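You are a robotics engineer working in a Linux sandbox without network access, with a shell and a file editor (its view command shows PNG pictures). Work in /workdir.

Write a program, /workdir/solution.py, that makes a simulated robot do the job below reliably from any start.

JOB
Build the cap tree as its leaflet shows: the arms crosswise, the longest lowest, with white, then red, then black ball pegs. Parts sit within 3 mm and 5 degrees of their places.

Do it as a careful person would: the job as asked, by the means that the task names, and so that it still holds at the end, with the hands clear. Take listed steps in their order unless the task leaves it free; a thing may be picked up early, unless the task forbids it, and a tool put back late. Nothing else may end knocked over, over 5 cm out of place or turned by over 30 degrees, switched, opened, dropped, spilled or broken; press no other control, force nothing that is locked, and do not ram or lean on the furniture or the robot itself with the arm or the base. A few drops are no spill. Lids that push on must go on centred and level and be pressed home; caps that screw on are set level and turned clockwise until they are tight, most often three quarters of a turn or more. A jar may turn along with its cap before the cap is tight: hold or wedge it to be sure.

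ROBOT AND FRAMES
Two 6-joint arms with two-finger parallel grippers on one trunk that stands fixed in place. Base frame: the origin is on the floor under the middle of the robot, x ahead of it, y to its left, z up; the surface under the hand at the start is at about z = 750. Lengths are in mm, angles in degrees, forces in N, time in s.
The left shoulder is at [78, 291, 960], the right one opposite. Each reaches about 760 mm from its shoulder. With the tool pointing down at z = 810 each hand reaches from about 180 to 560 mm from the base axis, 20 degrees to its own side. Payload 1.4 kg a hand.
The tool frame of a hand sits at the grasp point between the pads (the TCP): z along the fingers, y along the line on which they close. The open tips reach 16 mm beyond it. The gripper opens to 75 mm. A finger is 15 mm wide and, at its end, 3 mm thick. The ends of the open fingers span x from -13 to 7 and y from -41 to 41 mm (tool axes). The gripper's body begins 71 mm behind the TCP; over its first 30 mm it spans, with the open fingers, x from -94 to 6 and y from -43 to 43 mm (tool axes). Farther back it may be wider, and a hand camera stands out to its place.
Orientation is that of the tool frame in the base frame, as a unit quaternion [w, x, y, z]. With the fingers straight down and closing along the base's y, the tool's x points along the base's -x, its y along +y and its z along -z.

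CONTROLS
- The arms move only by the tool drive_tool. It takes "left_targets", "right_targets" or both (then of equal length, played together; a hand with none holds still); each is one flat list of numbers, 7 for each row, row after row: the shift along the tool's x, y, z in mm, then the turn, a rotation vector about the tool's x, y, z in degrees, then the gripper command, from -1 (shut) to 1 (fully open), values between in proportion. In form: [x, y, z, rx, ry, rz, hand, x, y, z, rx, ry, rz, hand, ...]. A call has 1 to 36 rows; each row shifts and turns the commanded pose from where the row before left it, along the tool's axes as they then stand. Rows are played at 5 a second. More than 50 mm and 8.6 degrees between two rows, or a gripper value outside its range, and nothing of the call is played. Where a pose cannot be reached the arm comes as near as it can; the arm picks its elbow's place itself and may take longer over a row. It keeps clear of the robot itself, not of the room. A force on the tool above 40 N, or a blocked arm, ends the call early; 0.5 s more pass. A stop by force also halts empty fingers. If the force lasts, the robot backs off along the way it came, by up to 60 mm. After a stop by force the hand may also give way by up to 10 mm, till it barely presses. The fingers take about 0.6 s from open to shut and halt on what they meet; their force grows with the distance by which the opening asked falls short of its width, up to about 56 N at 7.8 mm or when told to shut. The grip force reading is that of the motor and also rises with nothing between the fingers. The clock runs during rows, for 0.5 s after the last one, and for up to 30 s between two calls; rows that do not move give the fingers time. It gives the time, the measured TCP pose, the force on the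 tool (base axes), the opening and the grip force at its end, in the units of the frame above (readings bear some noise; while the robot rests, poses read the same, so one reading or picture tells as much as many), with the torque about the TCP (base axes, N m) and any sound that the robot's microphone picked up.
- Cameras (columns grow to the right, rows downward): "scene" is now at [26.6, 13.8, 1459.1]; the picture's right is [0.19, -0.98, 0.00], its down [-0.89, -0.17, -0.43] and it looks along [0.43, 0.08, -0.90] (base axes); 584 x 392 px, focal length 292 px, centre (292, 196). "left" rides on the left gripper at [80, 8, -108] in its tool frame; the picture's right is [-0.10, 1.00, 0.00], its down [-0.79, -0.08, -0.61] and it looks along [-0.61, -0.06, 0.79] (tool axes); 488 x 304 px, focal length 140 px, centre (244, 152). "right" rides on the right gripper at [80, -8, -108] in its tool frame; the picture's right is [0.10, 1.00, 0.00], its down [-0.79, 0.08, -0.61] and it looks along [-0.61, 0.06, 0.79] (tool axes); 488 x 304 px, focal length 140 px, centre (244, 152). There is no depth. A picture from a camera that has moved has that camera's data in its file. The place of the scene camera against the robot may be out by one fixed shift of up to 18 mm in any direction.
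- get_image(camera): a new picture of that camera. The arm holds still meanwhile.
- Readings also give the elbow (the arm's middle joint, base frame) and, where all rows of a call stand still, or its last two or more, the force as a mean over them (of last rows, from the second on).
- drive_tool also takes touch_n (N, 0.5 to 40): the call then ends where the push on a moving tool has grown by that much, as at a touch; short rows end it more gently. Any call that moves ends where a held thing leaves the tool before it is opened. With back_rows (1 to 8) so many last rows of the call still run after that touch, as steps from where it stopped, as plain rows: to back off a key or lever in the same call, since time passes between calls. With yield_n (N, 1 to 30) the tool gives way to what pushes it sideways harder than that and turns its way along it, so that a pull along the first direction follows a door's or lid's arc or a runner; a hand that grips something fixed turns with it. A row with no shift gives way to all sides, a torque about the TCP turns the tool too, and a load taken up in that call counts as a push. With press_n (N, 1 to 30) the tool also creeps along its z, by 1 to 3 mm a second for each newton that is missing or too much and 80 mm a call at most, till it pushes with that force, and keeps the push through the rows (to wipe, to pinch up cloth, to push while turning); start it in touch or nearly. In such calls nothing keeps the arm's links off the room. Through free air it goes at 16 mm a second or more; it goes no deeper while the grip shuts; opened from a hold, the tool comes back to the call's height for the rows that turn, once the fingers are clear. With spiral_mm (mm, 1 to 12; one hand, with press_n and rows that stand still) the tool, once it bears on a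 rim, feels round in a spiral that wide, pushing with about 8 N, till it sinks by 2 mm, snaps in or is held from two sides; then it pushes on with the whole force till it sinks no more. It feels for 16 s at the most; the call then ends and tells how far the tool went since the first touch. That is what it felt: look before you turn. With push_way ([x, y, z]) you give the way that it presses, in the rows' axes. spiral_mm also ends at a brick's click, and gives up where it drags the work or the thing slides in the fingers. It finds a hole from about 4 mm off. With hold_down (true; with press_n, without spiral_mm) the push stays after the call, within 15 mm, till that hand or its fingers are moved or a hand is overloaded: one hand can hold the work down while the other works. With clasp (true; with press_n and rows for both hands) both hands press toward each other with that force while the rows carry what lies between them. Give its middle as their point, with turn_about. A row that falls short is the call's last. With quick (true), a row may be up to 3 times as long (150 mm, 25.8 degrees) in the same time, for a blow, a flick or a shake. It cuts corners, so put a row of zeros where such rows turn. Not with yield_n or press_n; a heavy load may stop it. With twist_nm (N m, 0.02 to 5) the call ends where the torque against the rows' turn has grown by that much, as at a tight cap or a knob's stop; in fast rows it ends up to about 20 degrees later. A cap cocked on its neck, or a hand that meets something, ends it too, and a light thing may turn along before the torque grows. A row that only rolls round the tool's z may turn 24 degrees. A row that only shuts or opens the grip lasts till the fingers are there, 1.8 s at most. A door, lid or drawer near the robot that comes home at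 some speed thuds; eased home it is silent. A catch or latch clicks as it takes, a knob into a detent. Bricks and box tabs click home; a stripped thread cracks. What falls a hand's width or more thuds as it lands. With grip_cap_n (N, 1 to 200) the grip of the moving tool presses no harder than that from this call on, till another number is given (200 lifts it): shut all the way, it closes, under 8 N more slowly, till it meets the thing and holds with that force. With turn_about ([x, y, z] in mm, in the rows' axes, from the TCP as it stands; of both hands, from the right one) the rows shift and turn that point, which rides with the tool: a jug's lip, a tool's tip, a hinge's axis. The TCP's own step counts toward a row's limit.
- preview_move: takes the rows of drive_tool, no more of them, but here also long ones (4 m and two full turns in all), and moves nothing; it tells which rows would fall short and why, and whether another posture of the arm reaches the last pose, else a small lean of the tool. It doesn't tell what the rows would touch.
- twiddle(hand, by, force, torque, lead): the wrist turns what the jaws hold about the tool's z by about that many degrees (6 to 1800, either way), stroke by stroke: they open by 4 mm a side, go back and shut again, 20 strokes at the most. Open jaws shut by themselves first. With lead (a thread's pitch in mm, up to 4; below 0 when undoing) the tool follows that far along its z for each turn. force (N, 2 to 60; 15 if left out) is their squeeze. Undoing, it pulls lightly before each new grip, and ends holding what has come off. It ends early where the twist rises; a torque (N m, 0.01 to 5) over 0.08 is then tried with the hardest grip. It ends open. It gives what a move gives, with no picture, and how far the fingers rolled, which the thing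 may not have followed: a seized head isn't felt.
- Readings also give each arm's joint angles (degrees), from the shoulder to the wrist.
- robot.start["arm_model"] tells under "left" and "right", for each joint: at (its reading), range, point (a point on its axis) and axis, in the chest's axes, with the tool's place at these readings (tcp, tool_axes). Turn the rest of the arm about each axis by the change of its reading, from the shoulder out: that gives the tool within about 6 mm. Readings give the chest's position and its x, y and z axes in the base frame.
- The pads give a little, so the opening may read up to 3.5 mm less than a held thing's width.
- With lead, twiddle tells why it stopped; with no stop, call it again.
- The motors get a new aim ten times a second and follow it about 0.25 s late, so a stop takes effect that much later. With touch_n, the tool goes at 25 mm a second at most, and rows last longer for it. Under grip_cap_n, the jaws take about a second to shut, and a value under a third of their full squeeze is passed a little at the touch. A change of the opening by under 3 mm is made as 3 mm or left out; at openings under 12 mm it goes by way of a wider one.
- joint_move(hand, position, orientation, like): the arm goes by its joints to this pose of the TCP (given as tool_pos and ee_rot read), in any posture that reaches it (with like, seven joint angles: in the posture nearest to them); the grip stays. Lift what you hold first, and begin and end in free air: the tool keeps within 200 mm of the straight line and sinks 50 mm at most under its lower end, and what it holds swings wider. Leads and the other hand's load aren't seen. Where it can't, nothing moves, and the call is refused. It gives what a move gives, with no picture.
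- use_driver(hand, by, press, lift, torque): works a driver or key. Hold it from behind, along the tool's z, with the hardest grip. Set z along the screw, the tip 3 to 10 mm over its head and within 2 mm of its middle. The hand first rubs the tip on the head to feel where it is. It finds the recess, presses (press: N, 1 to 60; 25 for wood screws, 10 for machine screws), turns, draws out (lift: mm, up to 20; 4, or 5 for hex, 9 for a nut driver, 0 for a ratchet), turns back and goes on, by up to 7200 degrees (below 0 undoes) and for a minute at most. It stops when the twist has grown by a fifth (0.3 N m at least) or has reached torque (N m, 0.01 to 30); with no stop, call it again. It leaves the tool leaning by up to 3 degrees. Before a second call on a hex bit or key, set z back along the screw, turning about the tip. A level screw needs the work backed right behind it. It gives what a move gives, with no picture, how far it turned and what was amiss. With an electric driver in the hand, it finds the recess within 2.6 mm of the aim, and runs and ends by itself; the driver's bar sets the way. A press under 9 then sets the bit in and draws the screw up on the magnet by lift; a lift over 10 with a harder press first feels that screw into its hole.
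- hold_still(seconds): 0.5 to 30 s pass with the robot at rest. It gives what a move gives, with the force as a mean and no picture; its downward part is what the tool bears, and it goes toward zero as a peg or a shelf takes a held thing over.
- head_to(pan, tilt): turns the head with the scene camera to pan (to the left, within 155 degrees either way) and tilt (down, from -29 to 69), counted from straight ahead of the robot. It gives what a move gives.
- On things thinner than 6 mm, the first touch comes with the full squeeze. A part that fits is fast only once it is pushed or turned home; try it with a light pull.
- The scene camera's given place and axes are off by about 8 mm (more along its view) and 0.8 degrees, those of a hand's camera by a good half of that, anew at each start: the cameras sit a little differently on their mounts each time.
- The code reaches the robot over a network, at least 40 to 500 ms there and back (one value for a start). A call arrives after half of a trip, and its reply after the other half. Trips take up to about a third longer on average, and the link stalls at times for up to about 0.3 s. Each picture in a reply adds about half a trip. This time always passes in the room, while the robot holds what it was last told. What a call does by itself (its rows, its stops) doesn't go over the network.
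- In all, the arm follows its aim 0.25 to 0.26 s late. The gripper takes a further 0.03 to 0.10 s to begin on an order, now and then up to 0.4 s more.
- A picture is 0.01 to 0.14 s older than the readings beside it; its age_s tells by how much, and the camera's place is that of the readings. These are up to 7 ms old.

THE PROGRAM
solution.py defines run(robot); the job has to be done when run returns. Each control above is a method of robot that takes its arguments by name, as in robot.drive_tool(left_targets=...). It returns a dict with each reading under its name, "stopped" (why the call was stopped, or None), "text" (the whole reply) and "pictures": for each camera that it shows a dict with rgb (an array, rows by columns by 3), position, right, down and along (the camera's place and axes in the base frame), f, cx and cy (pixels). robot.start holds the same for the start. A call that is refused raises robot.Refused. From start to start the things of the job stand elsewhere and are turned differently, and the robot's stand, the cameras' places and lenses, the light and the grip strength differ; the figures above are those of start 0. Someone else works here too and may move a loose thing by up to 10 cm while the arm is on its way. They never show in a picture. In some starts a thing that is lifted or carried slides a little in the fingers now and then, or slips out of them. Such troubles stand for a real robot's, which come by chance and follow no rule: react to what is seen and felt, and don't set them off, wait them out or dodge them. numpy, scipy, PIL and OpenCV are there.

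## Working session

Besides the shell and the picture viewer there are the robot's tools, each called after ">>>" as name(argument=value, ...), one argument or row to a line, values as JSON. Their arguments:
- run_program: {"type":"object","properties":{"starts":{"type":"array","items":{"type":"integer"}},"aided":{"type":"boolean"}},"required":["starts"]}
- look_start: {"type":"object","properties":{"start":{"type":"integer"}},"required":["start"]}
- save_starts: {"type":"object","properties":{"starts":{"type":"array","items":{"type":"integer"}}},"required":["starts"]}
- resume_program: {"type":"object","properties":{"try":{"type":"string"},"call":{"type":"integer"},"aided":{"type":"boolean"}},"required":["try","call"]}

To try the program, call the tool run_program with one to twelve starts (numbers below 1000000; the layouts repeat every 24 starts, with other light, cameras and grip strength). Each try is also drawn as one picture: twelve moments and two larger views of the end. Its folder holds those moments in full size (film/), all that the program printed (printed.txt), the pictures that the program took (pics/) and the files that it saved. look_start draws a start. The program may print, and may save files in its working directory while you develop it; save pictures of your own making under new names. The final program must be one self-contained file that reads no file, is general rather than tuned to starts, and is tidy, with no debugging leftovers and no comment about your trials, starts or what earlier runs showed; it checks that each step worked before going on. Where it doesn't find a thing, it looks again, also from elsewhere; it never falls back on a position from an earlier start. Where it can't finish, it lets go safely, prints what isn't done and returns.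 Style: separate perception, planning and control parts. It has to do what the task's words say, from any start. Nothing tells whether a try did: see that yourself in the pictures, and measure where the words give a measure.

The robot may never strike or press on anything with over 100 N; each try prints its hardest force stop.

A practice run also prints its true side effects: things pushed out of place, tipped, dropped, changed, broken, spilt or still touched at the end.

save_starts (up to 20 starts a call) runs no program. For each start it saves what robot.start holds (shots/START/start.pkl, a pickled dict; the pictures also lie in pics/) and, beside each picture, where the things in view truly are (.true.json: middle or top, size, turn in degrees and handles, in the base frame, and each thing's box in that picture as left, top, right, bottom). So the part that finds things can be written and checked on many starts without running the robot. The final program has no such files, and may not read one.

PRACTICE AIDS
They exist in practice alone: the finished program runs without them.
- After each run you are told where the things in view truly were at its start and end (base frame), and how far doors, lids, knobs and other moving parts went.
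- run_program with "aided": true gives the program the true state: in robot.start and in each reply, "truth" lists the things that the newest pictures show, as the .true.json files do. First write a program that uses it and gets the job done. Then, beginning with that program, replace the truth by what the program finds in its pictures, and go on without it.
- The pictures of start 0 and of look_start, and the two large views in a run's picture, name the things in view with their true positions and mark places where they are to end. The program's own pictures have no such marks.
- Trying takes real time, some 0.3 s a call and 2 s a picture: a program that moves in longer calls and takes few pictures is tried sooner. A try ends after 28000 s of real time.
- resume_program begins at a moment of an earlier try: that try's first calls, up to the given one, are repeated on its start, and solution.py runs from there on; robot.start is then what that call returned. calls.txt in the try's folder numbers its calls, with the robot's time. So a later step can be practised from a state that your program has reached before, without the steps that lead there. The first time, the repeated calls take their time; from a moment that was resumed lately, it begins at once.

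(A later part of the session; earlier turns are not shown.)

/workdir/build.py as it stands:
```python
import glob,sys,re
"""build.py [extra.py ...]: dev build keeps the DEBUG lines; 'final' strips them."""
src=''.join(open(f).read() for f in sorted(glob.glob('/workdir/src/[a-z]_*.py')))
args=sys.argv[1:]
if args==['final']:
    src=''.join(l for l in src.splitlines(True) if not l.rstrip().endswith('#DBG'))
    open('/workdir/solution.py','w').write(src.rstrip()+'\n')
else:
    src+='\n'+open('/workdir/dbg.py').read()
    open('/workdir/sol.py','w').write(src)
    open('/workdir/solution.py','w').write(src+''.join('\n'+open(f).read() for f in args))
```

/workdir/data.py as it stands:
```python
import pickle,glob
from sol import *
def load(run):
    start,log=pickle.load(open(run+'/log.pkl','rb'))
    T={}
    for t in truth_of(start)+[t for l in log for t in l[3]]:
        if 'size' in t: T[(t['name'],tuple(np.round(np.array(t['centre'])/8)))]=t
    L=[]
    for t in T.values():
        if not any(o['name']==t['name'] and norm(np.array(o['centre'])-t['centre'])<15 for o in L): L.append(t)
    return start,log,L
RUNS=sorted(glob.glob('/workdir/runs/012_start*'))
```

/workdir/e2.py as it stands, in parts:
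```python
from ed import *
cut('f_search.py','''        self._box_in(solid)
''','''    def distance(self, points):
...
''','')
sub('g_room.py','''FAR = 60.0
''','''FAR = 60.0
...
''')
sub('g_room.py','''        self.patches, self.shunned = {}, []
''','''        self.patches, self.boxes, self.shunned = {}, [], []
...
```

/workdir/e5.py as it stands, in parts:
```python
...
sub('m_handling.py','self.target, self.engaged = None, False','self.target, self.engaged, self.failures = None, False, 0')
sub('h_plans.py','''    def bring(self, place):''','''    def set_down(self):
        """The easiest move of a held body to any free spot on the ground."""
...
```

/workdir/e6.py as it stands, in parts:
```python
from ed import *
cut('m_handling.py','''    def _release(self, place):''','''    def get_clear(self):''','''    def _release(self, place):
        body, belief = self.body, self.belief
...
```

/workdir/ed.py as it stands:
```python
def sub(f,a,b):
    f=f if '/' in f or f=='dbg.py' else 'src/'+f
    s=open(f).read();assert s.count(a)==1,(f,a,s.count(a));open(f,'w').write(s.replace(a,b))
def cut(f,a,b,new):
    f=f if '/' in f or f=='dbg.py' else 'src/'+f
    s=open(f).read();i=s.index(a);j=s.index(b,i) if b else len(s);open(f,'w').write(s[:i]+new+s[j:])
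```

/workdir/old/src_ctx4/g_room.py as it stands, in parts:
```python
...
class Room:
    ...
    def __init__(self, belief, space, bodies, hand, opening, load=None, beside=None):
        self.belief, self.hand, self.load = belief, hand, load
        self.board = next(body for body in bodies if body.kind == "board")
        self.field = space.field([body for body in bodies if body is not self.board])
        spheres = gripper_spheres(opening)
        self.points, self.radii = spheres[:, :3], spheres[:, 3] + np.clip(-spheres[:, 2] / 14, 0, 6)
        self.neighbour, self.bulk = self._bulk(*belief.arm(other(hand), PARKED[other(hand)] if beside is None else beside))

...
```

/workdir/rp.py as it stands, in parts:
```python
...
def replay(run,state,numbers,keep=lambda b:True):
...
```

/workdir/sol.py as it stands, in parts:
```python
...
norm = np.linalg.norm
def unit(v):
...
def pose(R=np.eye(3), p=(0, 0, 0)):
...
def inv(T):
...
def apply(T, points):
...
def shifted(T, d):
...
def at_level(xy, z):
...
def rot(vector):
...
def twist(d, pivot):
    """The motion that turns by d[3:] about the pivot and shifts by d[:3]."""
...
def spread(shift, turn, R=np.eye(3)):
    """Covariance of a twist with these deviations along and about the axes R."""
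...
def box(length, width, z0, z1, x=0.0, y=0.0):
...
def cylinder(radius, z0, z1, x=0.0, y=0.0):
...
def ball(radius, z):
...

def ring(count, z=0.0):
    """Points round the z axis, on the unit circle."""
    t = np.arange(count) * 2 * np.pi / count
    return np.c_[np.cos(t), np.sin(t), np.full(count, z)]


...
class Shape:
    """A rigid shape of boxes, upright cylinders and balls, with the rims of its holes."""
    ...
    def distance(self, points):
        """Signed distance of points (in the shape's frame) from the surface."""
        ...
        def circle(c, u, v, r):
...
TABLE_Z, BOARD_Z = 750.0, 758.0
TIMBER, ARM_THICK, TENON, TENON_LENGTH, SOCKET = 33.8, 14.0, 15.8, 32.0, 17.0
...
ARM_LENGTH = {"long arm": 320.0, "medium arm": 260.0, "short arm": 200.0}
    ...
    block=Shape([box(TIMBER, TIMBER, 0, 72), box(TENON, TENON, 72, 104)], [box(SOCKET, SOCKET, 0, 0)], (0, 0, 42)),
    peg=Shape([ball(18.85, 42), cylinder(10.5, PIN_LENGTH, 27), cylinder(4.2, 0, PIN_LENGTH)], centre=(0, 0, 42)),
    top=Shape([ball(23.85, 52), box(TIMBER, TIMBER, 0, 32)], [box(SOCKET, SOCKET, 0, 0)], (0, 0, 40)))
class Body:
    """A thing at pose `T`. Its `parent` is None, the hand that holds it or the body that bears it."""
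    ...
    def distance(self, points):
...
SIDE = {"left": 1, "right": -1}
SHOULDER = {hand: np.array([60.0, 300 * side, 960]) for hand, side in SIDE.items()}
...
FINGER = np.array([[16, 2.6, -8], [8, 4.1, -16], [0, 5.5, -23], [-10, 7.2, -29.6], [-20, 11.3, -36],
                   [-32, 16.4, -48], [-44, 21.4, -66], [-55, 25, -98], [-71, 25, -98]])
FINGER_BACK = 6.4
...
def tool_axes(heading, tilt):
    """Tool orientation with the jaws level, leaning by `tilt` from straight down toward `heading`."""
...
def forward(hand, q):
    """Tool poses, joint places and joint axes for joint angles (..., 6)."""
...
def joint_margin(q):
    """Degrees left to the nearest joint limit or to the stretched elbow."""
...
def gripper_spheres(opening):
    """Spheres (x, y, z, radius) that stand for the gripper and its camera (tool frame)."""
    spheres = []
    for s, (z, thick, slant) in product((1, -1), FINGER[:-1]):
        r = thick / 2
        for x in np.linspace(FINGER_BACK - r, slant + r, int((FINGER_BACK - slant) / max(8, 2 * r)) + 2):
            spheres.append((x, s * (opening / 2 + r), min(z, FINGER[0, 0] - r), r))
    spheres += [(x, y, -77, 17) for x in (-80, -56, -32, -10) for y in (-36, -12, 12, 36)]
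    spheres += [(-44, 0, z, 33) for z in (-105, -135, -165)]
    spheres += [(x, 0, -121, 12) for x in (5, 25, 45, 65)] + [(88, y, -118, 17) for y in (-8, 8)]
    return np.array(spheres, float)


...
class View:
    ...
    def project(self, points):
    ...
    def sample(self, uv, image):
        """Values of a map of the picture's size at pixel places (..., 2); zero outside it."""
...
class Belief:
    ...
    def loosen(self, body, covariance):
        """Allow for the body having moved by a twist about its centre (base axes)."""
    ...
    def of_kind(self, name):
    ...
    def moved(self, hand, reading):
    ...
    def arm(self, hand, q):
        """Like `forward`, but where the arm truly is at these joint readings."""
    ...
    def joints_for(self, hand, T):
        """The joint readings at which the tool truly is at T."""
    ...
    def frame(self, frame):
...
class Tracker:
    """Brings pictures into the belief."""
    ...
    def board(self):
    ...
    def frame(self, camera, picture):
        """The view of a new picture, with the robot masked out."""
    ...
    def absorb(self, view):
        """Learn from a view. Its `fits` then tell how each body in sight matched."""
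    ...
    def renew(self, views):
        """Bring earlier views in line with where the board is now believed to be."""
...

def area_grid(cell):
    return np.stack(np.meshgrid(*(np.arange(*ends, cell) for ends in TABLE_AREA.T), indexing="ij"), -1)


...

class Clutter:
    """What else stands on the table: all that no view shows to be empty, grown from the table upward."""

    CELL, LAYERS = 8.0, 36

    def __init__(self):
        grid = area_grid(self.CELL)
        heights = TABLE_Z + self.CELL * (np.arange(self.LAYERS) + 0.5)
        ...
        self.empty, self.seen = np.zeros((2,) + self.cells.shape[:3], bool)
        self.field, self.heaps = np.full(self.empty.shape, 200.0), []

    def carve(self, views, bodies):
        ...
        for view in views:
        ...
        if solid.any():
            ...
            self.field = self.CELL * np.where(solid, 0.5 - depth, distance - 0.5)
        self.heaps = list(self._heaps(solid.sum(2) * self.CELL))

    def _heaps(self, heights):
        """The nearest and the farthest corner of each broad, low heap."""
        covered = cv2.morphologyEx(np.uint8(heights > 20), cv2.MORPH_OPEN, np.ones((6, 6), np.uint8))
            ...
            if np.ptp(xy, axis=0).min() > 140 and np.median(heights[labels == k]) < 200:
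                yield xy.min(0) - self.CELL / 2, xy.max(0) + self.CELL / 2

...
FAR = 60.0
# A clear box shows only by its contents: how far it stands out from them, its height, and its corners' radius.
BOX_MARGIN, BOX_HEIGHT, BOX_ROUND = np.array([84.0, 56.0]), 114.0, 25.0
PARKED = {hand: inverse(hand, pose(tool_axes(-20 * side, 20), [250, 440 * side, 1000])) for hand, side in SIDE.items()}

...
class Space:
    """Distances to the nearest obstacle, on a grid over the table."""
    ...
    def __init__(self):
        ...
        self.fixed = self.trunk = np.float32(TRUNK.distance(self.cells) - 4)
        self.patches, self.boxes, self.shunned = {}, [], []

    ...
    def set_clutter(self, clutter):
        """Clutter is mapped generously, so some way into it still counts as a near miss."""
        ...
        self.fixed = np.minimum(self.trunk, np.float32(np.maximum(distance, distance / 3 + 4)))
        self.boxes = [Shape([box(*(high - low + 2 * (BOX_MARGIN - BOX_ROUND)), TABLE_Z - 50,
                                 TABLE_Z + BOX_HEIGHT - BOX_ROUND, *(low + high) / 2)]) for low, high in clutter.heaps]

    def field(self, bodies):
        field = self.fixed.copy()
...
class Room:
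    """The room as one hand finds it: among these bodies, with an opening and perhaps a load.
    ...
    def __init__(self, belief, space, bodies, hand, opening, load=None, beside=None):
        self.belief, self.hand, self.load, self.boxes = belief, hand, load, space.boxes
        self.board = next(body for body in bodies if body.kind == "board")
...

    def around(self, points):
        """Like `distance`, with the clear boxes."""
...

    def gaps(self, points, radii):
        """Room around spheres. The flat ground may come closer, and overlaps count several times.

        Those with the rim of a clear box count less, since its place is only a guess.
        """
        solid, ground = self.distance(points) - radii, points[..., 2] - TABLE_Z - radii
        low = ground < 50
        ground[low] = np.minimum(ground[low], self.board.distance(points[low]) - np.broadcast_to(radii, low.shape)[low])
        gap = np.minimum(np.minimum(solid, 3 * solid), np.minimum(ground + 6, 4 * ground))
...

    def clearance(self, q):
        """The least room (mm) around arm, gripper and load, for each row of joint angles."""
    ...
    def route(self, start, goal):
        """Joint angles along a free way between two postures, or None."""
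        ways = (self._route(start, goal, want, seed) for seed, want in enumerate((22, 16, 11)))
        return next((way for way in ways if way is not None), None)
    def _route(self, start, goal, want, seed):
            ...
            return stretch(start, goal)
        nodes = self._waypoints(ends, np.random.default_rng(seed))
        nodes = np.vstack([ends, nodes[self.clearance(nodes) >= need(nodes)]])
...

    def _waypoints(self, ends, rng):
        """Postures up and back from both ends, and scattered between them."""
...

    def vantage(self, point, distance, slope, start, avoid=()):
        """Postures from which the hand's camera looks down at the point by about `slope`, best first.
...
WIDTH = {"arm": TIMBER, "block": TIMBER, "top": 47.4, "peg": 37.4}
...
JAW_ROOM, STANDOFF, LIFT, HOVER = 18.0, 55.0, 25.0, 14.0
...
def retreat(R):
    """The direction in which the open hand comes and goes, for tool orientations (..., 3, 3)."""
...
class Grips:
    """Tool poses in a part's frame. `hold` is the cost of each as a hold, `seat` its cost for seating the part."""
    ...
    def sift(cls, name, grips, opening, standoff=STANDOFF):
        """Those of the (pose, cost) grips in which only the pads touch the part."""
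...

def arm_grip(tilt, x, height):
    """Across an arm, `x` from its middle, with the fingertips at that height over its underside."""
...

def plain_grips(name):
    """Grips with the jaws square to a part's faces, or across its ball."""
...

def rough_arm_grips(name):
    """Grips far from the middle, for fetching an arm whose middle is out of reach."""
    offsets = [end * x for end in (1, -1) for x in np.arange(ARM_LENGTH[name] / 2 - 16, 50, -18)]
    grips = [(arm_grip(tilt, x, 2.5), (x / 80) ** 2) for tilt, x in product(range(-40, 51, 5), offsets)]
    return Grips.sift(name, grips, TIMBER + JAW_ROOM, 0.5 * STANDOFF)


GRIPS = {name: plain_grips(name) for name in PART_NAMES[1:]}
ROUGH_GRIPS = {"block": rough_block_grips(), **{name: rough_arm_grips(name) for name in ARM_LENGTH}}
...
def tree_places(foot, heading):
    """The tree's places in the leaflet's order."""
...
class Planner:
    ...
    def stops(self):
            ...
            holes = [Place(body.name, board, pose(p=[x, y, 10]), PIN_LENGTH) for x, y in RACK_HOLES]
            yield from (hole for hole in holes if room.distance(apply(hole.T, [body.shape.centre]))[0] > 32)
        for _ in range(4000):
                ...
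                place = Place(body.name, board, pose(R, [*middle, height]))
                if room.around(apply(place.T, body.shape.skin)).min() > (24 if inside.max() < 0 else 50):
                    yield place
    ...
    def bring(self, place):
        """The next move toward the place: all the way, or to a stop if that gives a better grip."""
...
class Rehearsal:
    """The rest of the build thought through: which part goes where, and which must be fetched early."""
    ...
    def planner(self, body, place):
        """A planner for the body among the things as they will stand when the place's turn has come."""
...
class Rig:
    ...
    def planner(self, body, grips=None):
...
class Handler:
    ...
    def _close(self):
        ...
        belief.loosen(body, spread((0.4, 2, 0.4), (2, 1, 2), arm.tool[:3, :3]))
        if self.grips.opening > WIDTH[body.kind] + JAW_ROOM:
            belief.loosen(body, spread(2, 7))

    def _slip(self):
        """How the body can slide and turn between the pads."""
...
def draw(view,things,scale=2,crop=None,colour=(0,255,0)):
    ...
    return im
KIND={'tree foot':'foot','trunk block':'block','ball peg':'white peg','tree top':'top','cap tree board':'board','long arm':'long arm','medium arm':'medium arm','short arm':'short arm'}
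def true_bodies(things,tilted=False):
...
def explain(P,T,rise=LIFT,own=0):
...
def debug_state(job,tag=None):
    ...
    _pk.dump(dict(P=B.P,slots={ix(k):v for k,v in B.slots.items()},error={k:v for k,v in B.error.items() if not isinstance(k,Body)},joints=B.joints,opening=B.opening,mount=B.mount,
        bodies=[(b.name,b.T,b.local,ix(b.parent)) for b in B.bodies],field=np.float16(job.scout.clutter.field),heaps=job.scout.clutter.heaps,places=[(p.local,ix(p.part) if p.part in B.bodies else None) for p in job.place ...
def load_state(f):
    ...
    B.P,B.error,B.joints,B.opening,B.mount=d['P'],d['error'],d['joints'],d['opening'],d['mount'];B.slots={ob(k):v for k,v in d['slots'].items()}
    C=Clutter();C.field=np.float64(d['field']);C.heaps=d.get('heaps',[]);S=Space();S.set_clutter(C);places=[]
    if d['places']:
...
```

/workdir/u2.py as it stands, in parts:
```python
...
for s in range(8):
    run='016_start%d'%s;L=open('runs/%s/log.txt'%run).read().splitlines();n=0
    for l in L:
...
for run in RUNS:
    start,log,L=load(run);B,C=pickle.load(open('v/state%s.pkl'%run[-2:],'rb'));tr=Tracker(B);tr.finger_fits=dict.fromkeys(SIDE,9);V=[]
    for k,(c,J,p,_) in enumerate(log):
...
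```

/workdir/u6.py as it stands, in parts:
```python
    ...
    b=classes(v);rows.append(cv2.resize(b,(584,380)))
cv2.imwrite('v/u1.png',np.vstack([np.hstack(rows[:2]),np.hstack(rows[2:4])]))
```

```bash
cd /workdir && export OMP_NUM_THREADS=1 && cat > u8.py <<'E'
from rp import *
import json
def truth(s):
    T={}
    for f in glob.glob('shots/%d/pics/*.true.json'%s):
        for t in json.load(open(f))['things']: T[t['name']]=t
    return T
print([(s,[int(x) for x in truth(s)['cap tree board']['centre'][:2]],int(truth(s)['cap tree board']['yaw'])) for s in range(24) if 'cap tree board' in truth(s)])
def rr(L,W,r,z,n=6):
    P=[]
    for k,(sx,sy) in enumerate(((1,1),(-1,1),(-1,-1),(1,-1))):
        t=np.radians(np.linspace(90*k,90*k+90,n));P+=list(np.c_[sx*(L/2-r)+r*np.cos(t),sy*(W/2-r)+r*np.sin(t),np.full(n,z)])
    return np.array(P)
ims=[]
for s,ns in((5,[0,2]),(6,[2]),(4,[2])):
    B,tr,V=replay('016_start%d'%s,'s1',[0,1,2]);tb=truth(s)['cap tree board'];M=tr.board.T@inv(pose(rot((tb['yaw']+90)*Z),[*tb['centre'][:2],750]))
    c=np.round((np.array(tb['centre'][:2])+[198,438]-[13,8])/50)*50+[13,8];T=M@pose(rot(2*Z),[*c,0]);C=load_state('runs/016_start%d/states1.pkl'%s)[1]
    print(s,c,T[:2,3],[(lo-BOX_MARGIN-(T[:2,3]-[183,116])) for lo,hi in C.heaps])
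    for n in ns:
        v=V[n];im=draw(v,[],4)
        for p in apply(T,rr(367,233,30,850)): cv2.circle(im,tuple(((v.project(p)[0]+.5)*4).astype(int)),2,(0,0,255),-1)
        u=np.clip((v.project(T[:3,3]+[-50,0,850])[0]*4).astype(int)-[440,330],0,np.array(im.shape[1::-1])-[880,660]);ims.append(im[u[1]:u[1]+660,u[0]:u[0]+880])
cv2.imwrite('v/u1.png',np.vstack([np.hstack(ims[:2]),np.hstack(ims[2:])]))
E
python3 u8.py
```

```text
[(0, [365, 120], -90), (1, [515, 170], -90), (2, [467, 66], -91), (4, [465, 70], -90), (5, [363, 70], -90), (6, [465, 20], -90), (7, [515, 70], -90), (8, [365, 20], -90), (9, [365, 170], -91), (10, [416, -38], -90), (12, [509, 55], -92), (13, [465, 170], -90), (15, [415, 70], -90), (16, [415, 20], -90), (17, [467, 20], -90), (18, [365, 120], -90), (19, [415, -30], -90), (20, [369, -27], -90), (21, [415, 20], -90), (22, [465, 70], -90), (23, [415, 70], -90)]
5 [563. 508.] [541.  524.7] [array([-122. ,   35.3])]
6 [663. 458.] [677.5 432.9] [array([-42.5,  63.1])]
4 [663. 508.] [670.4 502.2] [array([-67.4,  41.8])]
```

View /workdir/v/u1.png

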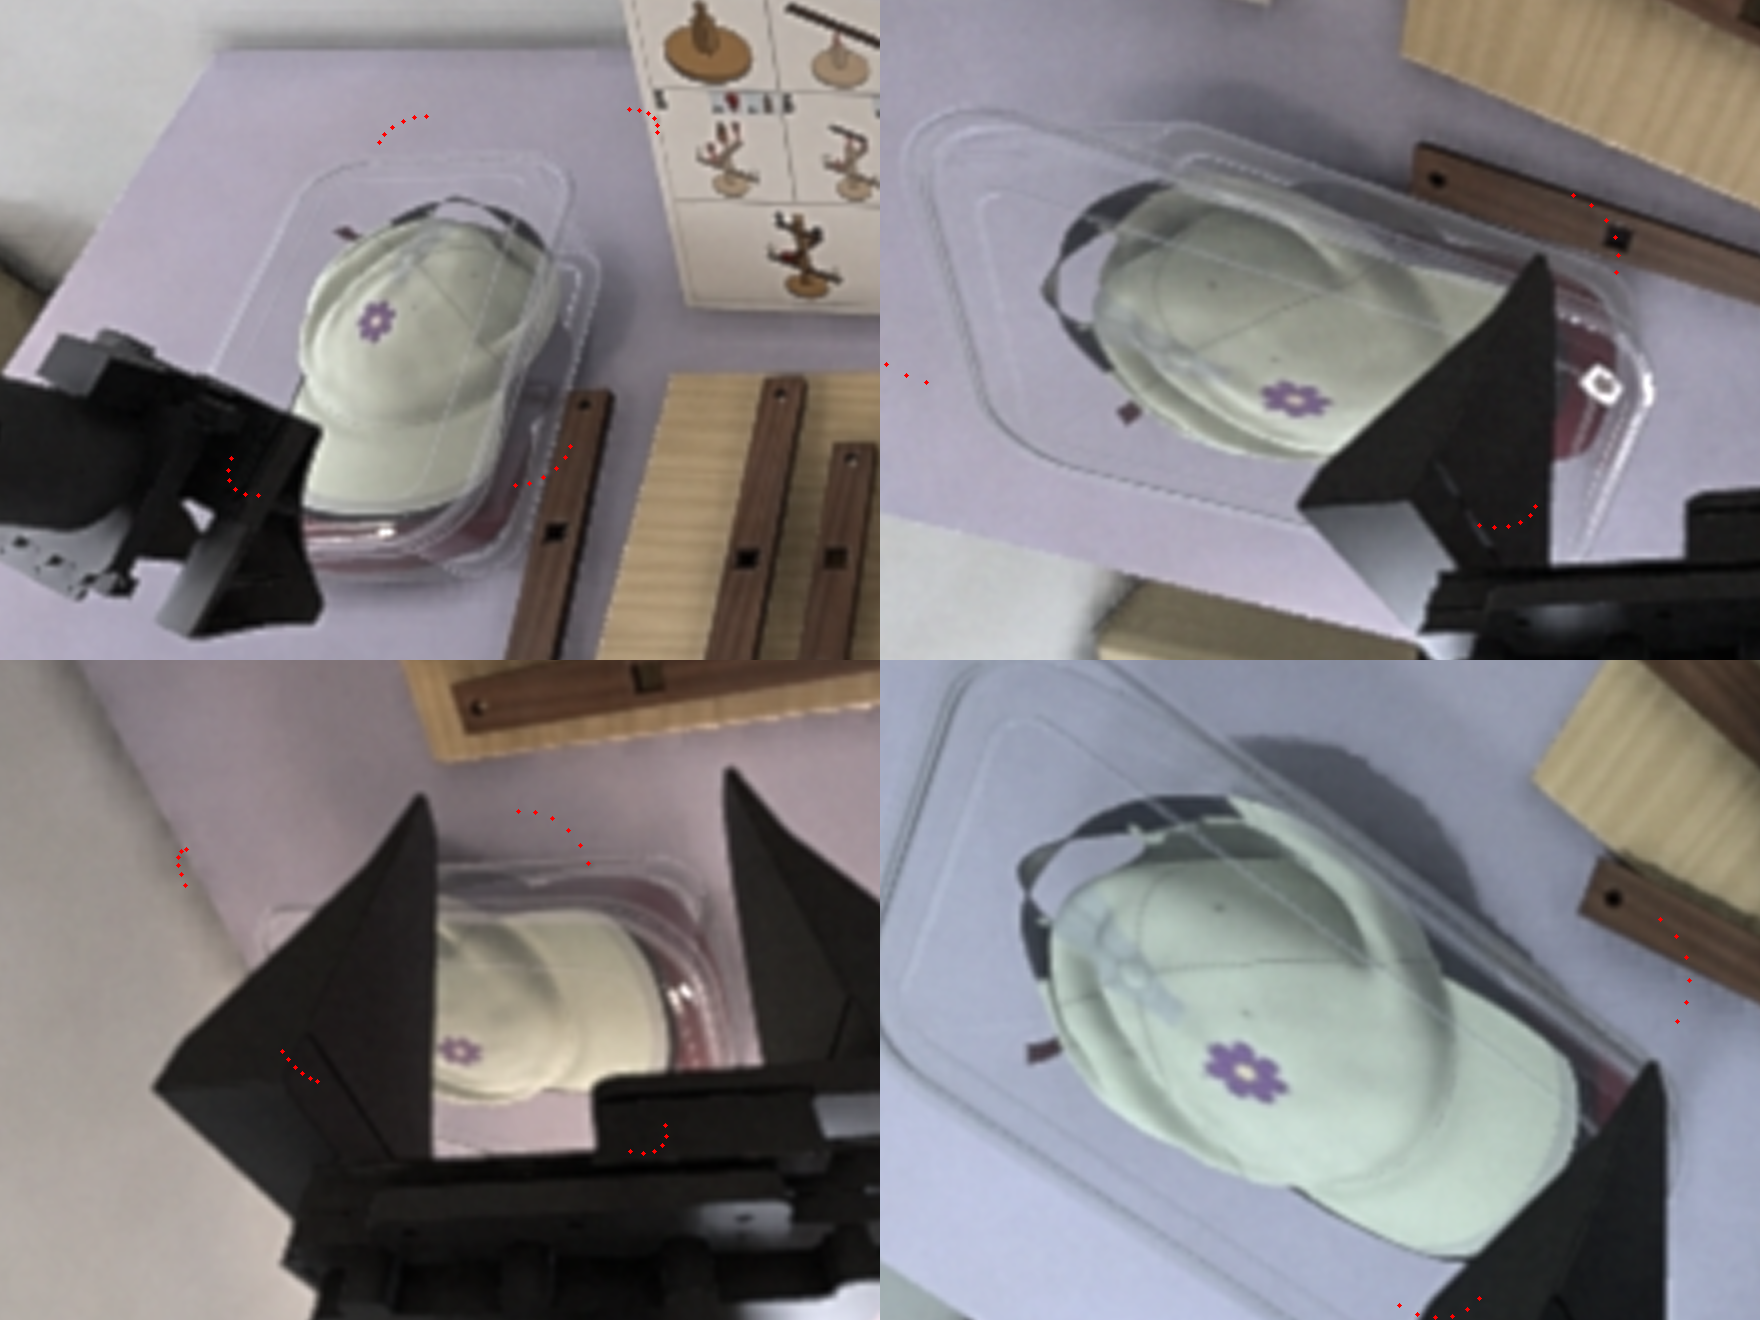

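```bash
cd /workdir && export OMP_NUM_THREADS=1 && cat > u9.py <<'E'
"""survey views with the true lid pose -> v/lids.pkl"""
from rp import *
from data import load,RUNS
import json
def truth(s):
    T={}
    for f in glob.glob('shots/%d/pics/*.true.json'%s):
        for t in json.load(open(f))['things']: T[t['name']]=t
    return T
def lid(s,board):
    tb=truth(s%24).get('cap tree board',dict(centre=[465,70],yaw=-90));M=board.T@inv(pose(rot((tb['yaw']+90)*Z),[*tb['centre'][:2],750]))
    c=np.round((np.array(tb['centre'][:2])+[148,488]-[13,8])/50)*50+[13,8];return M@pose(rot(2*Z),[*c,0])
out=[]
def keep(s,B,tr,V):
    C=Clutter();C.carve(V,B.bodies)
    for v in V: v.shares=v.fits=v.registration=None
    out.append((s,[Body(b.name,b.T) for b in B.bodies],V,C.heaps,lid(s,tr.board)))
for s in range(8):
    B,tr,V=replay('016_start%d'%s,'s1',range(5));keep(s,B,tr,V)
for run in RUNS:
    start,log,L=load(run);B,C=pickle.load(open('v/state%s.pkl'%run[-2:],'rb'));tr=Tracker(B);tr.finger_fits=dict.fromkeys(SIDE,9);V=[]
    for k,(c,J,p,_) in enumerate(log):
        if k in(1,4): continue
        for h in SIDE: B.moved(h,forward(h,J[h])[0])
        V.append(tr.absorb(tr.frame(c,p)))
    keep(int(run[-2:]),B,tr,tr.renew(V))
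pickle.dump(out,open('v/lids.pkl','wb'))
for s,_,V,H,T in out: print(s,[np.round(lo-BOX_MARGIN-(T[:2,3]-[183,116])) for lo,hi in H],end=' ')
E
python3 u9.py; cat > u10.py <<'E'
from sol import *
import pickle
D=pickle.load(open('v/lids.pkl','rb'))
# mean ridge/edge strength on rounded rectangles around the true pose
def rr(L,W,r,z):
    P=[]
    for k,(sx,sy) in enumerate(((1,1),(-1,1),(-1,-1),(1,-1))):
        t=np.radians(np.linspace(90*k,90*k+90,6));P+=list(np.c_[sx*(L/2-r)+r*np.cos(t),sy*(W/2-r)+r*np.sin(t),np.full(6,z)])
    return np.array(P)
ims=[]
for z in (835,843,850,857):
    acc=0;w=0
    g=at_level(np.stack(np.mgrid[-230:230,-160:160],-1)*1.0,z)
    for s,bodies,V,H,T in D:
        if s%24 in(3,11,14): continue
        for v in V[:3]:
            L=v.tones[...,0];r=np.clip(L-cv2.GaussianBlur(L,(0,0),2.0),-.05,.05);uv,d=v.project(apply(T,g));f=v.sample(uv,np.float32(v.free))*(d>50)
            acc=acc+v.sample(uv,r)*f;w=w+f
    im=np.uint8(np.clip(128+acc/(w+1)*9000,0,255))[::-1,::-1];im=cv2.cvtColor(im,cv2.COLOR_GRAY2BGR)
    for p in rr(367,233,35,0): cv2.circle(im,(int(159-p[1]),int(229-p[0])),1,(0,0,255),-1)
    ims.append(im)
cv2.imwrite('v/u1.png',np.hstack(ims))
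E
python3 u10.py
```

```text
0 [array([ 1., -2.])] 1 [] 2 [array([ -198., -1137.]), array([  2., -17.])] 3 [array([-18.,  22.])] 4 [array([-10.,  -8.])] 5 [array([  1., -13.])] 6 [array([-3.,  5.])] 7 [array([-17.,  -7.])] 24 [array([-30.,  -7.])] 26 [array([ 9., -0.])] 28 [array([1., 1.])] 29 [array([  8., -10.])] 34 [array([17.,  6.])] 36 [array([-4., -7.])] 38 [array([ 10., -13.])] 39 [array([ 8., -0.])] 41 [array([1., 2.])] 43 [array([14.,  4.])] 44 [array([ 8., 19.])] 46 [array([ 1., -1.])] 
```

View /workdir/v/u1.png

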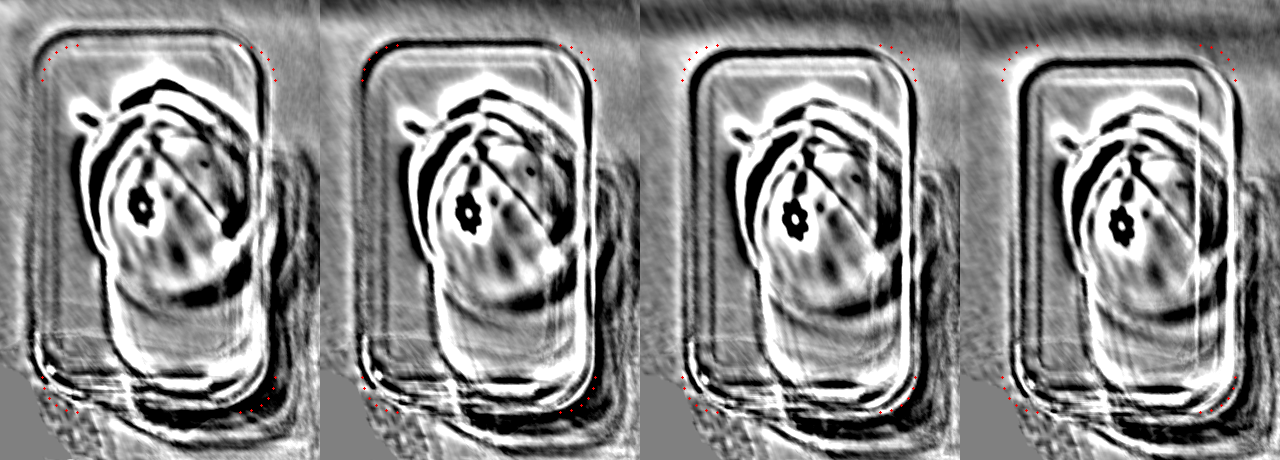

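```bash
cd /workdir && export OMP_NUM_THREADS=1 && cat > u11.py <<'E'
from sol import *
import pickle,time
D=pickle.load(open('v/lids.pkl','rb'))
def rounded(L,W,r,z0,z1): return [box(L-2*r,W,z0,z1),box(L,W-2*r,z0,z1)]+[cylinder(r,z0,z1,a*(L/2-r),b*(W/2-r)) for a in(1,-1) for b in(1,-1)]
def ridge(v):
    L=v.tones[...,0];return np.clip(L-cv2.GaussianBlur(L,(0,0),2.0),-.03,.03)*v.free
def find(V,mid,L=354,W=220,r=36,z=850):
    g=at_level(np.stack(np.mgrid[-135:136,-105:106],-1)*2.0+mid,z);R=sum(v.sample(v.project(g)[0],ridge(v)) for v in V);k=np.stack(np.mgrid[-105:106,-80:81],-1)*2.0;out=[]
    for yaw in range(-14,15):
        q=np.abs(k@rot(yaw*Z)[:2,:2])-[L/2-r,W/2-r];d=(norm(np.maximum(q,0),axis=-1)-r)/4
        K=np.float32((d*d-1)*np.exp(-d*d/2));m=cv2.matchTemplate(np.float32(R),K,cv2.TM_CCORR);i=np.unravel_index(m.argmax(),m.shape)
        out.append((m.max(),yaw,*(g[i[0]+105,i[1]+80,:2]),m.std()))
    return max(out)
for s,b,V,H,T in D:
    for lo,hi in H or [(T[:2,3]-[183,116]+BOX_MARGIN,0)]:
        t=time.time();sc,yaw,x,y,sd=find(V,lo-BOX_MARGIN+[183,116]);print(s,'%.0f %.1f'%(sc,sc/sd),int(yaw-np.degrees(np.arctan2(T[1,0],T[0,0]))),np.round([x,y]-T[:2,3]),'' if H else 'noheap',end=' | ')
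print(time.time()-t)
ims=[]
for z in (751,790,830):
    acc=0;w=0;g=at_level(np.stack(np.mgrid[-230:230,-160:160],-1)*1.0,z)
    for s,bodies,V,H,T in D:
        for v in V[:3]:
            uv,d=v.project(apply(T,g));f=v.sample(uv,np.float32(v.free))*(d>50);acc=acc+v.sample(uv,ridge(v))*f;w=w+f
    im=np.uint8(np.clip(128+acc/(w+1)*12000,0,255))[::-1,::-1].copy();cv2.rectangle(im,(159-116,229-183),(159+116,229+183),255,1);ims.append(im)
cv2.imwrite('v/u1.png',np.hstack(ims))
E
python3 u11.py
```

```text
0 53 5.5 0 [-3. -2.]  | 1 64 4.2 0 [ 0. -4.] noheap | 2 8 4.0 -5 [ -160. -1099.]  | 2 37 3.4 0 [ 0. -5.]  | 3 26 3.9 4 [-28.  10.]  | 4 52 5.8 0 [-0. -2.]  | 5 27 3.3 -1 [-3. -3.]  | 6 32 4.7 1 [ -5. -11.]  | 7 32 4.5 0 [-1. -3.]  | 24 29 4.7 0 [-2. -3.]  | 26 23 4.8 0 [ 1. -0.]  | 28 34 5.1 0 [ 1. -1.]  | 29 20 3.4 0 [-0. -4.]  | 34 32 4.5 2 [-7. -6.]  | 36 38 5.7 0 [ 8. -3.]  | 38 38 5.0 0 [10. -9.]  | 39 37 4.7 0 [-0. -2.]  | 41 37 4.7 0 [ 5. -2.]  | 43 33 4.7 0 [-2. -2.]  | 44 27 4.4 0 [-4. -1.]  | 46 31 3.9 0 [ 3. -5.]  | 0.09384036064147949
```

View /workdir/v/u1.png

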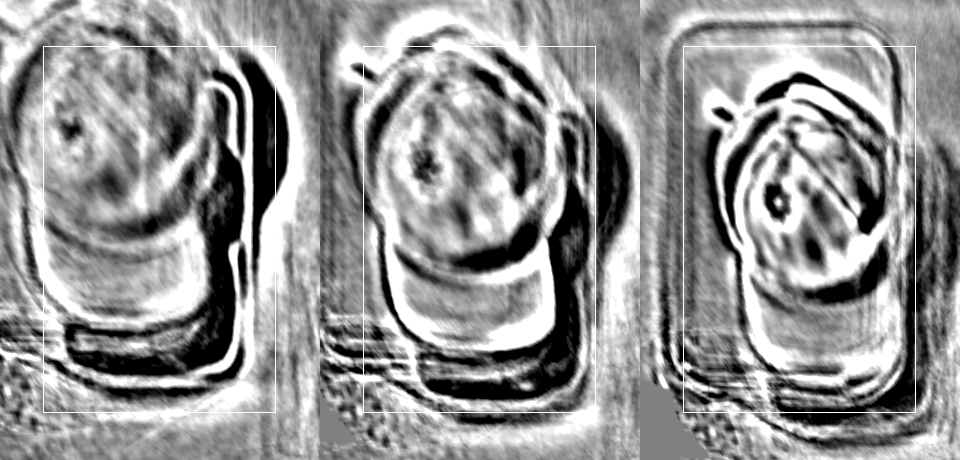

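```bash
cd /workdir && export OMP_NUM_THREADS=1 && cat > p1.py <<'E'
from ed import *
# ---- the clear box
sub('a_geometry.py','''def ring(count''','''def tray(length, width, radius, z0, z1):
    """The solids of a box with rounded upright edges."""
    return [box(length - 2 * radius, width, z0, z1), box(length, width - 2 * radius, z0, z1)] + [
        cylinder(radius, z0, z1, x * (length / 2 - radius), y * (width / 2 - radius)) for x in (1, -1) for y in (1, -1)]


def ring(count''')
sub('a_geometry.py','ball(18.85, 42)','ball(18.95, 42)')
sub('f_search.py','''class Clutter:
''','''def find_box(views, middle):
    """The pose of the clear box near this guess, by the dark line round its lid."""
    def grid(rows, columns):
        return 2.0 * np.stack(np.mgrid[-rows:rows + 1, -columns:columns + 1], -1)

    lines, points, shifts = 0, at_level(middle + grid(135, 110), TABLE_Z + 100), grid(30, 30)
    for view in views:
        fine = view.tones[..., 0] - cv2.GaussianBlur(view.tones[..., 0], (0, 0), 2)
        lines += view.sample(view.project(points)[0], np.clip(fine, -0.03, 0.03) * view.free)
    guesses = []
    for yaw in range(-14, 15):
        off = (norm(np.maximum(np.abs(grid(105, 80) @ rot(yaw * Z)[:2, :2]) - [141, 74], 0), axis=-1) - 36) / 4
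        match = cv2.matchTemplate(np.float32(lines), np.float32((off ** 2 - 1) * np.exp(-off ** 2 / 2)), cv2.TM_CCORR)
        match -= (norm(shifts, axis=-1) / 13) ** 2 + (yaw / 5) ** 2
        guesses.append((match.max(), yaw, *shifts.reshape(-1, 2)[match.argmax()]))
    _, yaw, *shift = max(guesses)
    return pose(rot(yaw * Z), [*middle + shift, TABLE_Z])


class Clutter:
''')
sub('f_search.py','''def area_grid''','''# The clear box shows mainly by the caps in it; its middle is about this far from their nearest corner.
CLEAR_BOX = Shape(tray(326, 186, 30, 0, 40) + tray(346, 208, 33, 40, 90) + tray(371, 237, 36, 90, 110))
BOX_MIDDLE = np.array([99.0, 60.0])


def area_grid''')
sub('f_search.py','self.field, self.heaps = np.full(self.empty.shape, 200.0), []','self.field, self.boxes = np.full(self.empty.shape, 200.0), []')
sub('f_search.py','self.heaps = list(self._heaps(solid.sum(2) * self.CELL))','self.boxes = [find_box(views, corner + BOX_MIDDLE) for corner in self._heaps(solid.sum(2) * self.CELL)]')
sub('f_search.py','"""The nearest and the farthest corner of each broad, low heap."""','"""The nearest corner of each broad, low heap."""')
sub('f_search.py','yield xy.min(0) - self.CELL / 2, xy.max(0) + self.CELL / 2','yield xy.min(0) - self.CELL / 2')
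cut('g_room.py','# A clear box shows only','PARKED =','')
sub('g_room.py','self.patches, self.boxes, self.shunned = {}, [], []','self.patches, self.shunned = {}, []')
cut('g_room.py','        self.boxes = [Shape(','    def field','''        for T in clutter.boxes:
            near = norm(self.cells - T[:3, 3], axis=-1) < CLEAR_BOX.radius + 150
            self.fixed[near] = np.minimum(self.fixed[near], CLEAR_BOX.distance(apply(inv(T), self.cells[near])))

''')
sub('g_room.py','self.belief, self.hand, self.load, self.boxes = belief, hand, load, space.boxes','self.belief, self.hand, self.load = belief, hand, load')
cut('g_room.py','    def around(self','    def clearance','''    def gaps(self, points, radii):
        """Room around spheres. The flat ground may come closer, and overlaps count several times."""
        solid, ground = self.distance(points) - radii, points[..., 2] - TABLE_Z - radii
        low = ground < 50
        ground[low] = np.minimum(ground[low], self.board.distance(points[low]) - np.broadcast_to(radii, low.shape)[low])
        return np.minimum(np.minimum(solid, 3 * solid), np.minimum(ground + 6, 4 * ground))

''')
sub('h_plans.py','room.around(','room.distance(')
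sub('dbg.py','heaps=job.scout.clutter.heaps','boxes=job.scout.clutter.boxes');sub('dbg.py',"C.heaps=d.get('heaps',[])","C.boxes=d.get('boxes',[pose(p=[*lo+BOX_MIDDLE,750]) for lo,_ in d.get('heaps',[])])")
# ---- routes
cut('g_room.py','    def _waypoints','    def vantage','''    def _waypoints(self, ends, rng, thorough):
        """Postures up and back from both ends, and scattered between them; if `thorough`, also all round them."""
        backed, around = [], []
        for T in self.belief.arm(self.hand, ends)[0]:
            inward = unit((SHOULDER[self.hand] - T[:3, 3]) * [1, 1, 0])
            backed += [shifted(T, up * Z + back * way) for up in (0, 50, 110, 190) for back in (0, 60, 140)
                       for way in (-T[:3, 2], inward)]
            steps = (rng.normal(size=(500, 6)) * [45, 45, 30, 4, 4, 4] + [0, 0, 25, 0, 0, 0]) * rng.uniform(0.4, 2, (500, 1))
            q = self.belief.joints_for(self.hand, np.array([twist(step, T[:3, 3]) @ T for step in steps]))
            around += list(q[self.clearance(q) > 8][:70]) if thorough else []
        backed = np.unique(np.vstack([ends, self.belief.joints_for(self.hand, np.array(backed))]), axis=0)
        backed = np.vstack([backed[joint_margin(backed) > 2], *around])
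        a, b = backed[rng.integers(len(backed), size=(2, 160))]
        mixed = a + rng.random((160, 1)) * (b - a) + rng.normal(size=(160, 6)) * 14 + [0, -10, 0, 0, 0, 0]
        return np.vstack([backed, mixed])

''')
sub('g_room.py','self._waypoints(ends, np.random.default_rng(seed))','self._waypoints(ends, np.random.default_rng(seed), seed > 0)')
sub('g_room.py','enumerate((22, 16, 11))','enumerate((22, 18, 13, 9))')
E
python3 p1.py && python3 build.py && (python3 t6.py 0 1 2 3 4 5 > o1.txt & python3 t6.py 6 7 8 9 10 11 > o2.txt; wait; cat o1.txt o2.txt | cut -c1-30 | tr '\n' ' ') && cat > u12.py <<'E'
from sol import *
import pickle,time,sys
S=Space()
for n in sys.argv[1:]:
    B,C=pickle.load(open('v/state%s.pkl'%n,'rb'));S.set_clutter(C);print(n,[T[:2,3] for T in C.boxes])
    for h in SIDE: B.moved(h,forward(h,PARKED[h])[0])
    b=B.of_kind('medium arm')[0];places=tree_places(B.of_kind('foot')[0],0);R=Rehearsal(B,S,places);pl=places[4];t=time.time()
    P=R.planner(b,pl);explain(P,b.T);explain(P.rough,b.T);m=P.bring(pl);print('  cost %.1f'%m.cost,m.place is pl,'%.0fs'%(time.time()-t))
    if not m.body: continue
    T=b.T@m.grip;q=B.joints_for(m.hand,shifted(T,m.grips.standoff*retreat(T[:3,:3])));room=Room(B,S,P.others+[b],m.hand,m.grips.opening);t=time.time()
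    path=room.route(PARKED[m.hand],q);print('  in',T[:3,3],T[:3,2]*10,None if path is None else (len(path),room.clearance(path).min()),'%.1fs'%(time.time()-t))
    room=Room(B,S,P.others,m.hand,34,(b.shape,inv(m.grip)));t=time.time()
    path=room.route(B.joints_for(m.hand,shifted(T,LIFT*Z)),B.joints_for(m.hand,shifted(m.place.T@m.turn@m.grip,(m.place.depth+30)*Z)));print('  out',None if path is None else (len(path),room.clearance(path).min()),'%.1fs'%(time.time()-t))
E
(python3 u12.py 29 34 > o1.txt & python3 u12.py 41 43 38 > o2.txt; wait; cat o1.txt o2.txt | grep -v "right no reach" | cut -c1-170)
```

```text
24 14 3+7s minmerit 0.68  26 14 4+10s minmerit 0.57  28 14 3+7s minmerit 0.62  29 14 4+9s minmerit 0.62  34 14 4+8s minmerit 0.66  36 14 3+7s minmerit 0.69  38 14 4+13s minmerit 0.68  39 14 4+9s minmerit 0.59  41 14 3+10s minmerit 0.67  43 14 4+8s minmerit 0.64  44 14 3+7s minmerit 0.67 black 46 14 3+12s minmerit 0.57 blac 29 [array([513., 542.])]
    left 233.5 tilt 50 z [ 76.   6. -64.] m8 grip@0 [-69  38 -55] gap -52 (board 117, z 859)
    left 27.6 tilt 50 z [ 76.   6. -64.] m4 grip@0 [-85  38 -55] gap -11 (board 124, z 869); link@1 6 gap 1 (white peg 228, z 1044)
  cost 32.3 False 3s
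  in [311.5 415.9 768. ] [ 7.6  0.6 -6.4] (65, np.float64(1.3728065490722656)) 1.7s
  out (69, np.float64(-9.010604858398438)) 0.2s
34 [array([549., 458.])]
    left 0.9 tilt 0 z [  1. -22. -98.] m39 grip@0 [-80  36 -77] gap 6 (board 86, z 844)
    left 0.2 tilt -10 z [-16. -25. -96.] m41 grip@0 [  88    8 -118] gap 8 (board 136, z 907)
  cost 8.0 False 2s
  in [275.1 276.2 776.4] [ 0.1 -2.2 -9.8] (33, np.float64(10.128462110246932)) 0.0s
  out (42, np.float64(7.323732376098633)) 0.1s
41 [array([617., 508.])]
    left 242.1 tilt 10 z [ 17. -20. -96.] m13 grip@0 [-10  36 -77] gap -53 (board 80, z 847)
    left 11.8 tilt 50 z [ 75. -25. -61.] m22 grip@0 [-85  38 -55] gap -5 (board 118, z 864)
  cost 17.8 False 4s
  in [402.6 361.1 770.6] [ 7.5 -2.5 -6.1] (45, np.float64(13.822376441955566)) 0.0s
  out (55, np.float64(15.370483616420202)) 0.1s
43 [array([573., 452.])]
    left 2.0 tilt 25 z [ 41. -12. -90.] m26 grip@0 [-85  38 -55] gap 4 (board 99, z 853)
    left 0.0 tilt -5 z [ -9. -23. -97.] m41 
  cost 4.5 True 0s
  in [352.3 281.5 777.7] [ 6.3 -0.5 -7.7] (44, np.float64(8.692508697509766)) 0.0s
  out (81, np.float64(20.519670758928573)) 0.1s
38 [array([617., 556.])]
    left 0.0 tilt 29 z [ 49.  11. -87.] m40 
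    left 0.0 tilt 10 z [ 17.   4. -98.] m49 
  cost 1.4 True 0s
  in [429.1 372.6 777.2] [ 6.3  1.5 -7.7] (39, np.float64(38.49938125610352)) 0.0s
  out (60, np.float64(23.727638244628906)) 0.1s
```

```bash
cd /workdir && export OMP_NUM_THREADS=1 && cat > p1.py <<'E'
from ed import *
sub('b_robot.py','''    for s, (z, thick, slant) in product((1, -1), FINGER[:-1]):''','''    for s, (z, thick, slant) in product((1, -1), [*FINGER[:-2], FINGER[-2:].mean(0)]):''')
sub('b_robot.py','spheres += [(x, y, -77, 17) for x in (-80, -56, -32, -10) for y in (-36, -12, 12, 36)]','spheres += [(x, y, -85, 18) for x in (-79, -56, -32, -9) for y in (-29, 0, 29)]')
cut('h_plans.py','def arm_grip(','def plain_grips','''def arm_grip(tilt, x, height, lean=0):
    """Across an arm, `x` from its middle, with the lowest fingertip at that height over its underside."""
    R = rot(lean * X) @ tool_axes(0, tilt)
    tips = np.array(list(product((FINGER_BACK, FINGER[0, 2]), (1, -1), FINGER[:1, 0]))) * [1, (TIMBER + JAW_ROOM) / 2, 1]
    z = height - (tips @ R.T)[:, 2].min()
    return pose(R, [x, np.tan(np.radians(lean)) * (ARM_THICK / 2 - z), z])


''')
cut('h_plans.py','def rough_arm_grips','    return Grips.sift(name, grips, TIMBER + JAW_ROOM, 0.5','''def rough_arm_grips(name):
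    """Grips far from the middle or leaning sideways, for fetching an arm that no plain grip reaches."""
    offsets = [end * x for end in (1, -1) for x in np.arange(ARM_LENGTH[name] / 2 - 16, 5, -18)]
    grips = [(arm_grip(tilt, x, 2.5 - abs(lean) / 10, lean), (x / 80) ** 2 + (lean / 8) ** 2)
             for tilt, x, lean in product(range(-30, 51, 5), offsets, (0, 9, -9))]
''')
cut('m_handling.py','        if self.grips.opening > WIDTH','    def _slip','''        if body.kind in ("arm", "block"):
            askew = np.degrees(np.arccos(min(np.abs(body.local[1, :3]).max(), 1)))
            belief.loosen(body, spread(askew / 10, askew / 2.5))

''')
E
python3 p1.py && python3 build.py && (python3 u12.py 29 34 > o1.txt & python3 u12.py 41 43 38 > o2.txt; wait; cat o1.txt o2.txt | grep -v "right no reach" | cut -c1-170); python3 -c "
from sol import *
print({k:len(g.poses) for k,g in ROUGH_GRIPS.items()},{k:len(g.poses) for k,g in GRIPS.items()})"
```

```text
29 [array([513., 542.])]
    left 186.4 tilt 50 z [ 76.   6. -64.] m8 grip@0 [-69  38 -63] gap -45 (board 118, z 862)
    left 5.0 tilt 50 z [ 77.  -4. -63.] m10 grip@0 [-85  38 -63] gap 2 (board 135, z 870)
  cost 11.1 False 3s
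  in [311.3 418.1 771. ] [ 7.7 -0.4 -6.3] (61, np.float64(5.8571319580078125)) 1.9s
  out (68, np.float64(-9.010604858398438)) 0.1s
34 [array([549., 458.])]
    left 0.8 tilt 0 z [  1. -22. -98.] m39 grip@0 [-79  29 -85] gap 6 (board 89, z 853)
    left 0.0 tilt -25 z [-43. -14. -89.] m39 
  cost 7.9 False 2s
  in [275.1 276.2 776.4] [ 0.1 -2.2 -9.8] (33, np.float64(14.074270248413086)) 0.0s
  out (42, np.float64(8.712686538696289)) 0.1s
41 [array([617., 508.])]
    left 170.6 tilt 10 z [ 17. -20. -96.] m13 grip@0 [ -9  29 -85] gap -43 (board 84, z 856)
    left 0.1 tilt 45 z [ 72. -14. -68.] m22 grip@0 [  5 -27  14] gap 8 (board 2, z 761)
  cost 7.4 False 2s
  in [402.2 359.6 774.6] [ 7.2 -1.4 -6.8] (44, np.float64(16.30593795776367)) 0.0s
  out (53, np.float64(18.269439915248327)) 0.1s
43 [array([573., 452.])]
    left 0.8 tilt 40 z [ 63.  -5. -77.] m16 grip@1 [  88    8 -118] gap 9 (board 103, z 867)
    left 0.0 tilt -10 z [-20.  -9. -98.] m38 
  cost 2.2 True 0s
  in [352.3 281.5 777.7] [ 6.3 -0.5 -7.7] (44, np.float64(8.692508697509766)) 0.0s
  out (82, np.float64(24.2374324798584)) 0.1s
38 [array([617., 556.])]
    left 0.0 tilt 25 z [ 41.  10. -91.] m46 
    left 0.0 tilt 10 z [ 17.   4. -98.] m49 
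  cost 1.1 True 0s
  in [429.1 372.6 777.6] [ 5.6  1.3 -8.2] (36, np.float64(39.804167938232425)) 0.0s
  out (57, np.float64(21.783096531459265)) 0.0s
{'block': 1310, 'long arm': 789, 'medium arm': 693, 'short arm': 498} {'long arm': 142, 'block': 66, 'white peg': 170, 'medium arm': 144, 'red peg': 170, 'short arm': 148, 'top': 582, 'black peg': 170}
```

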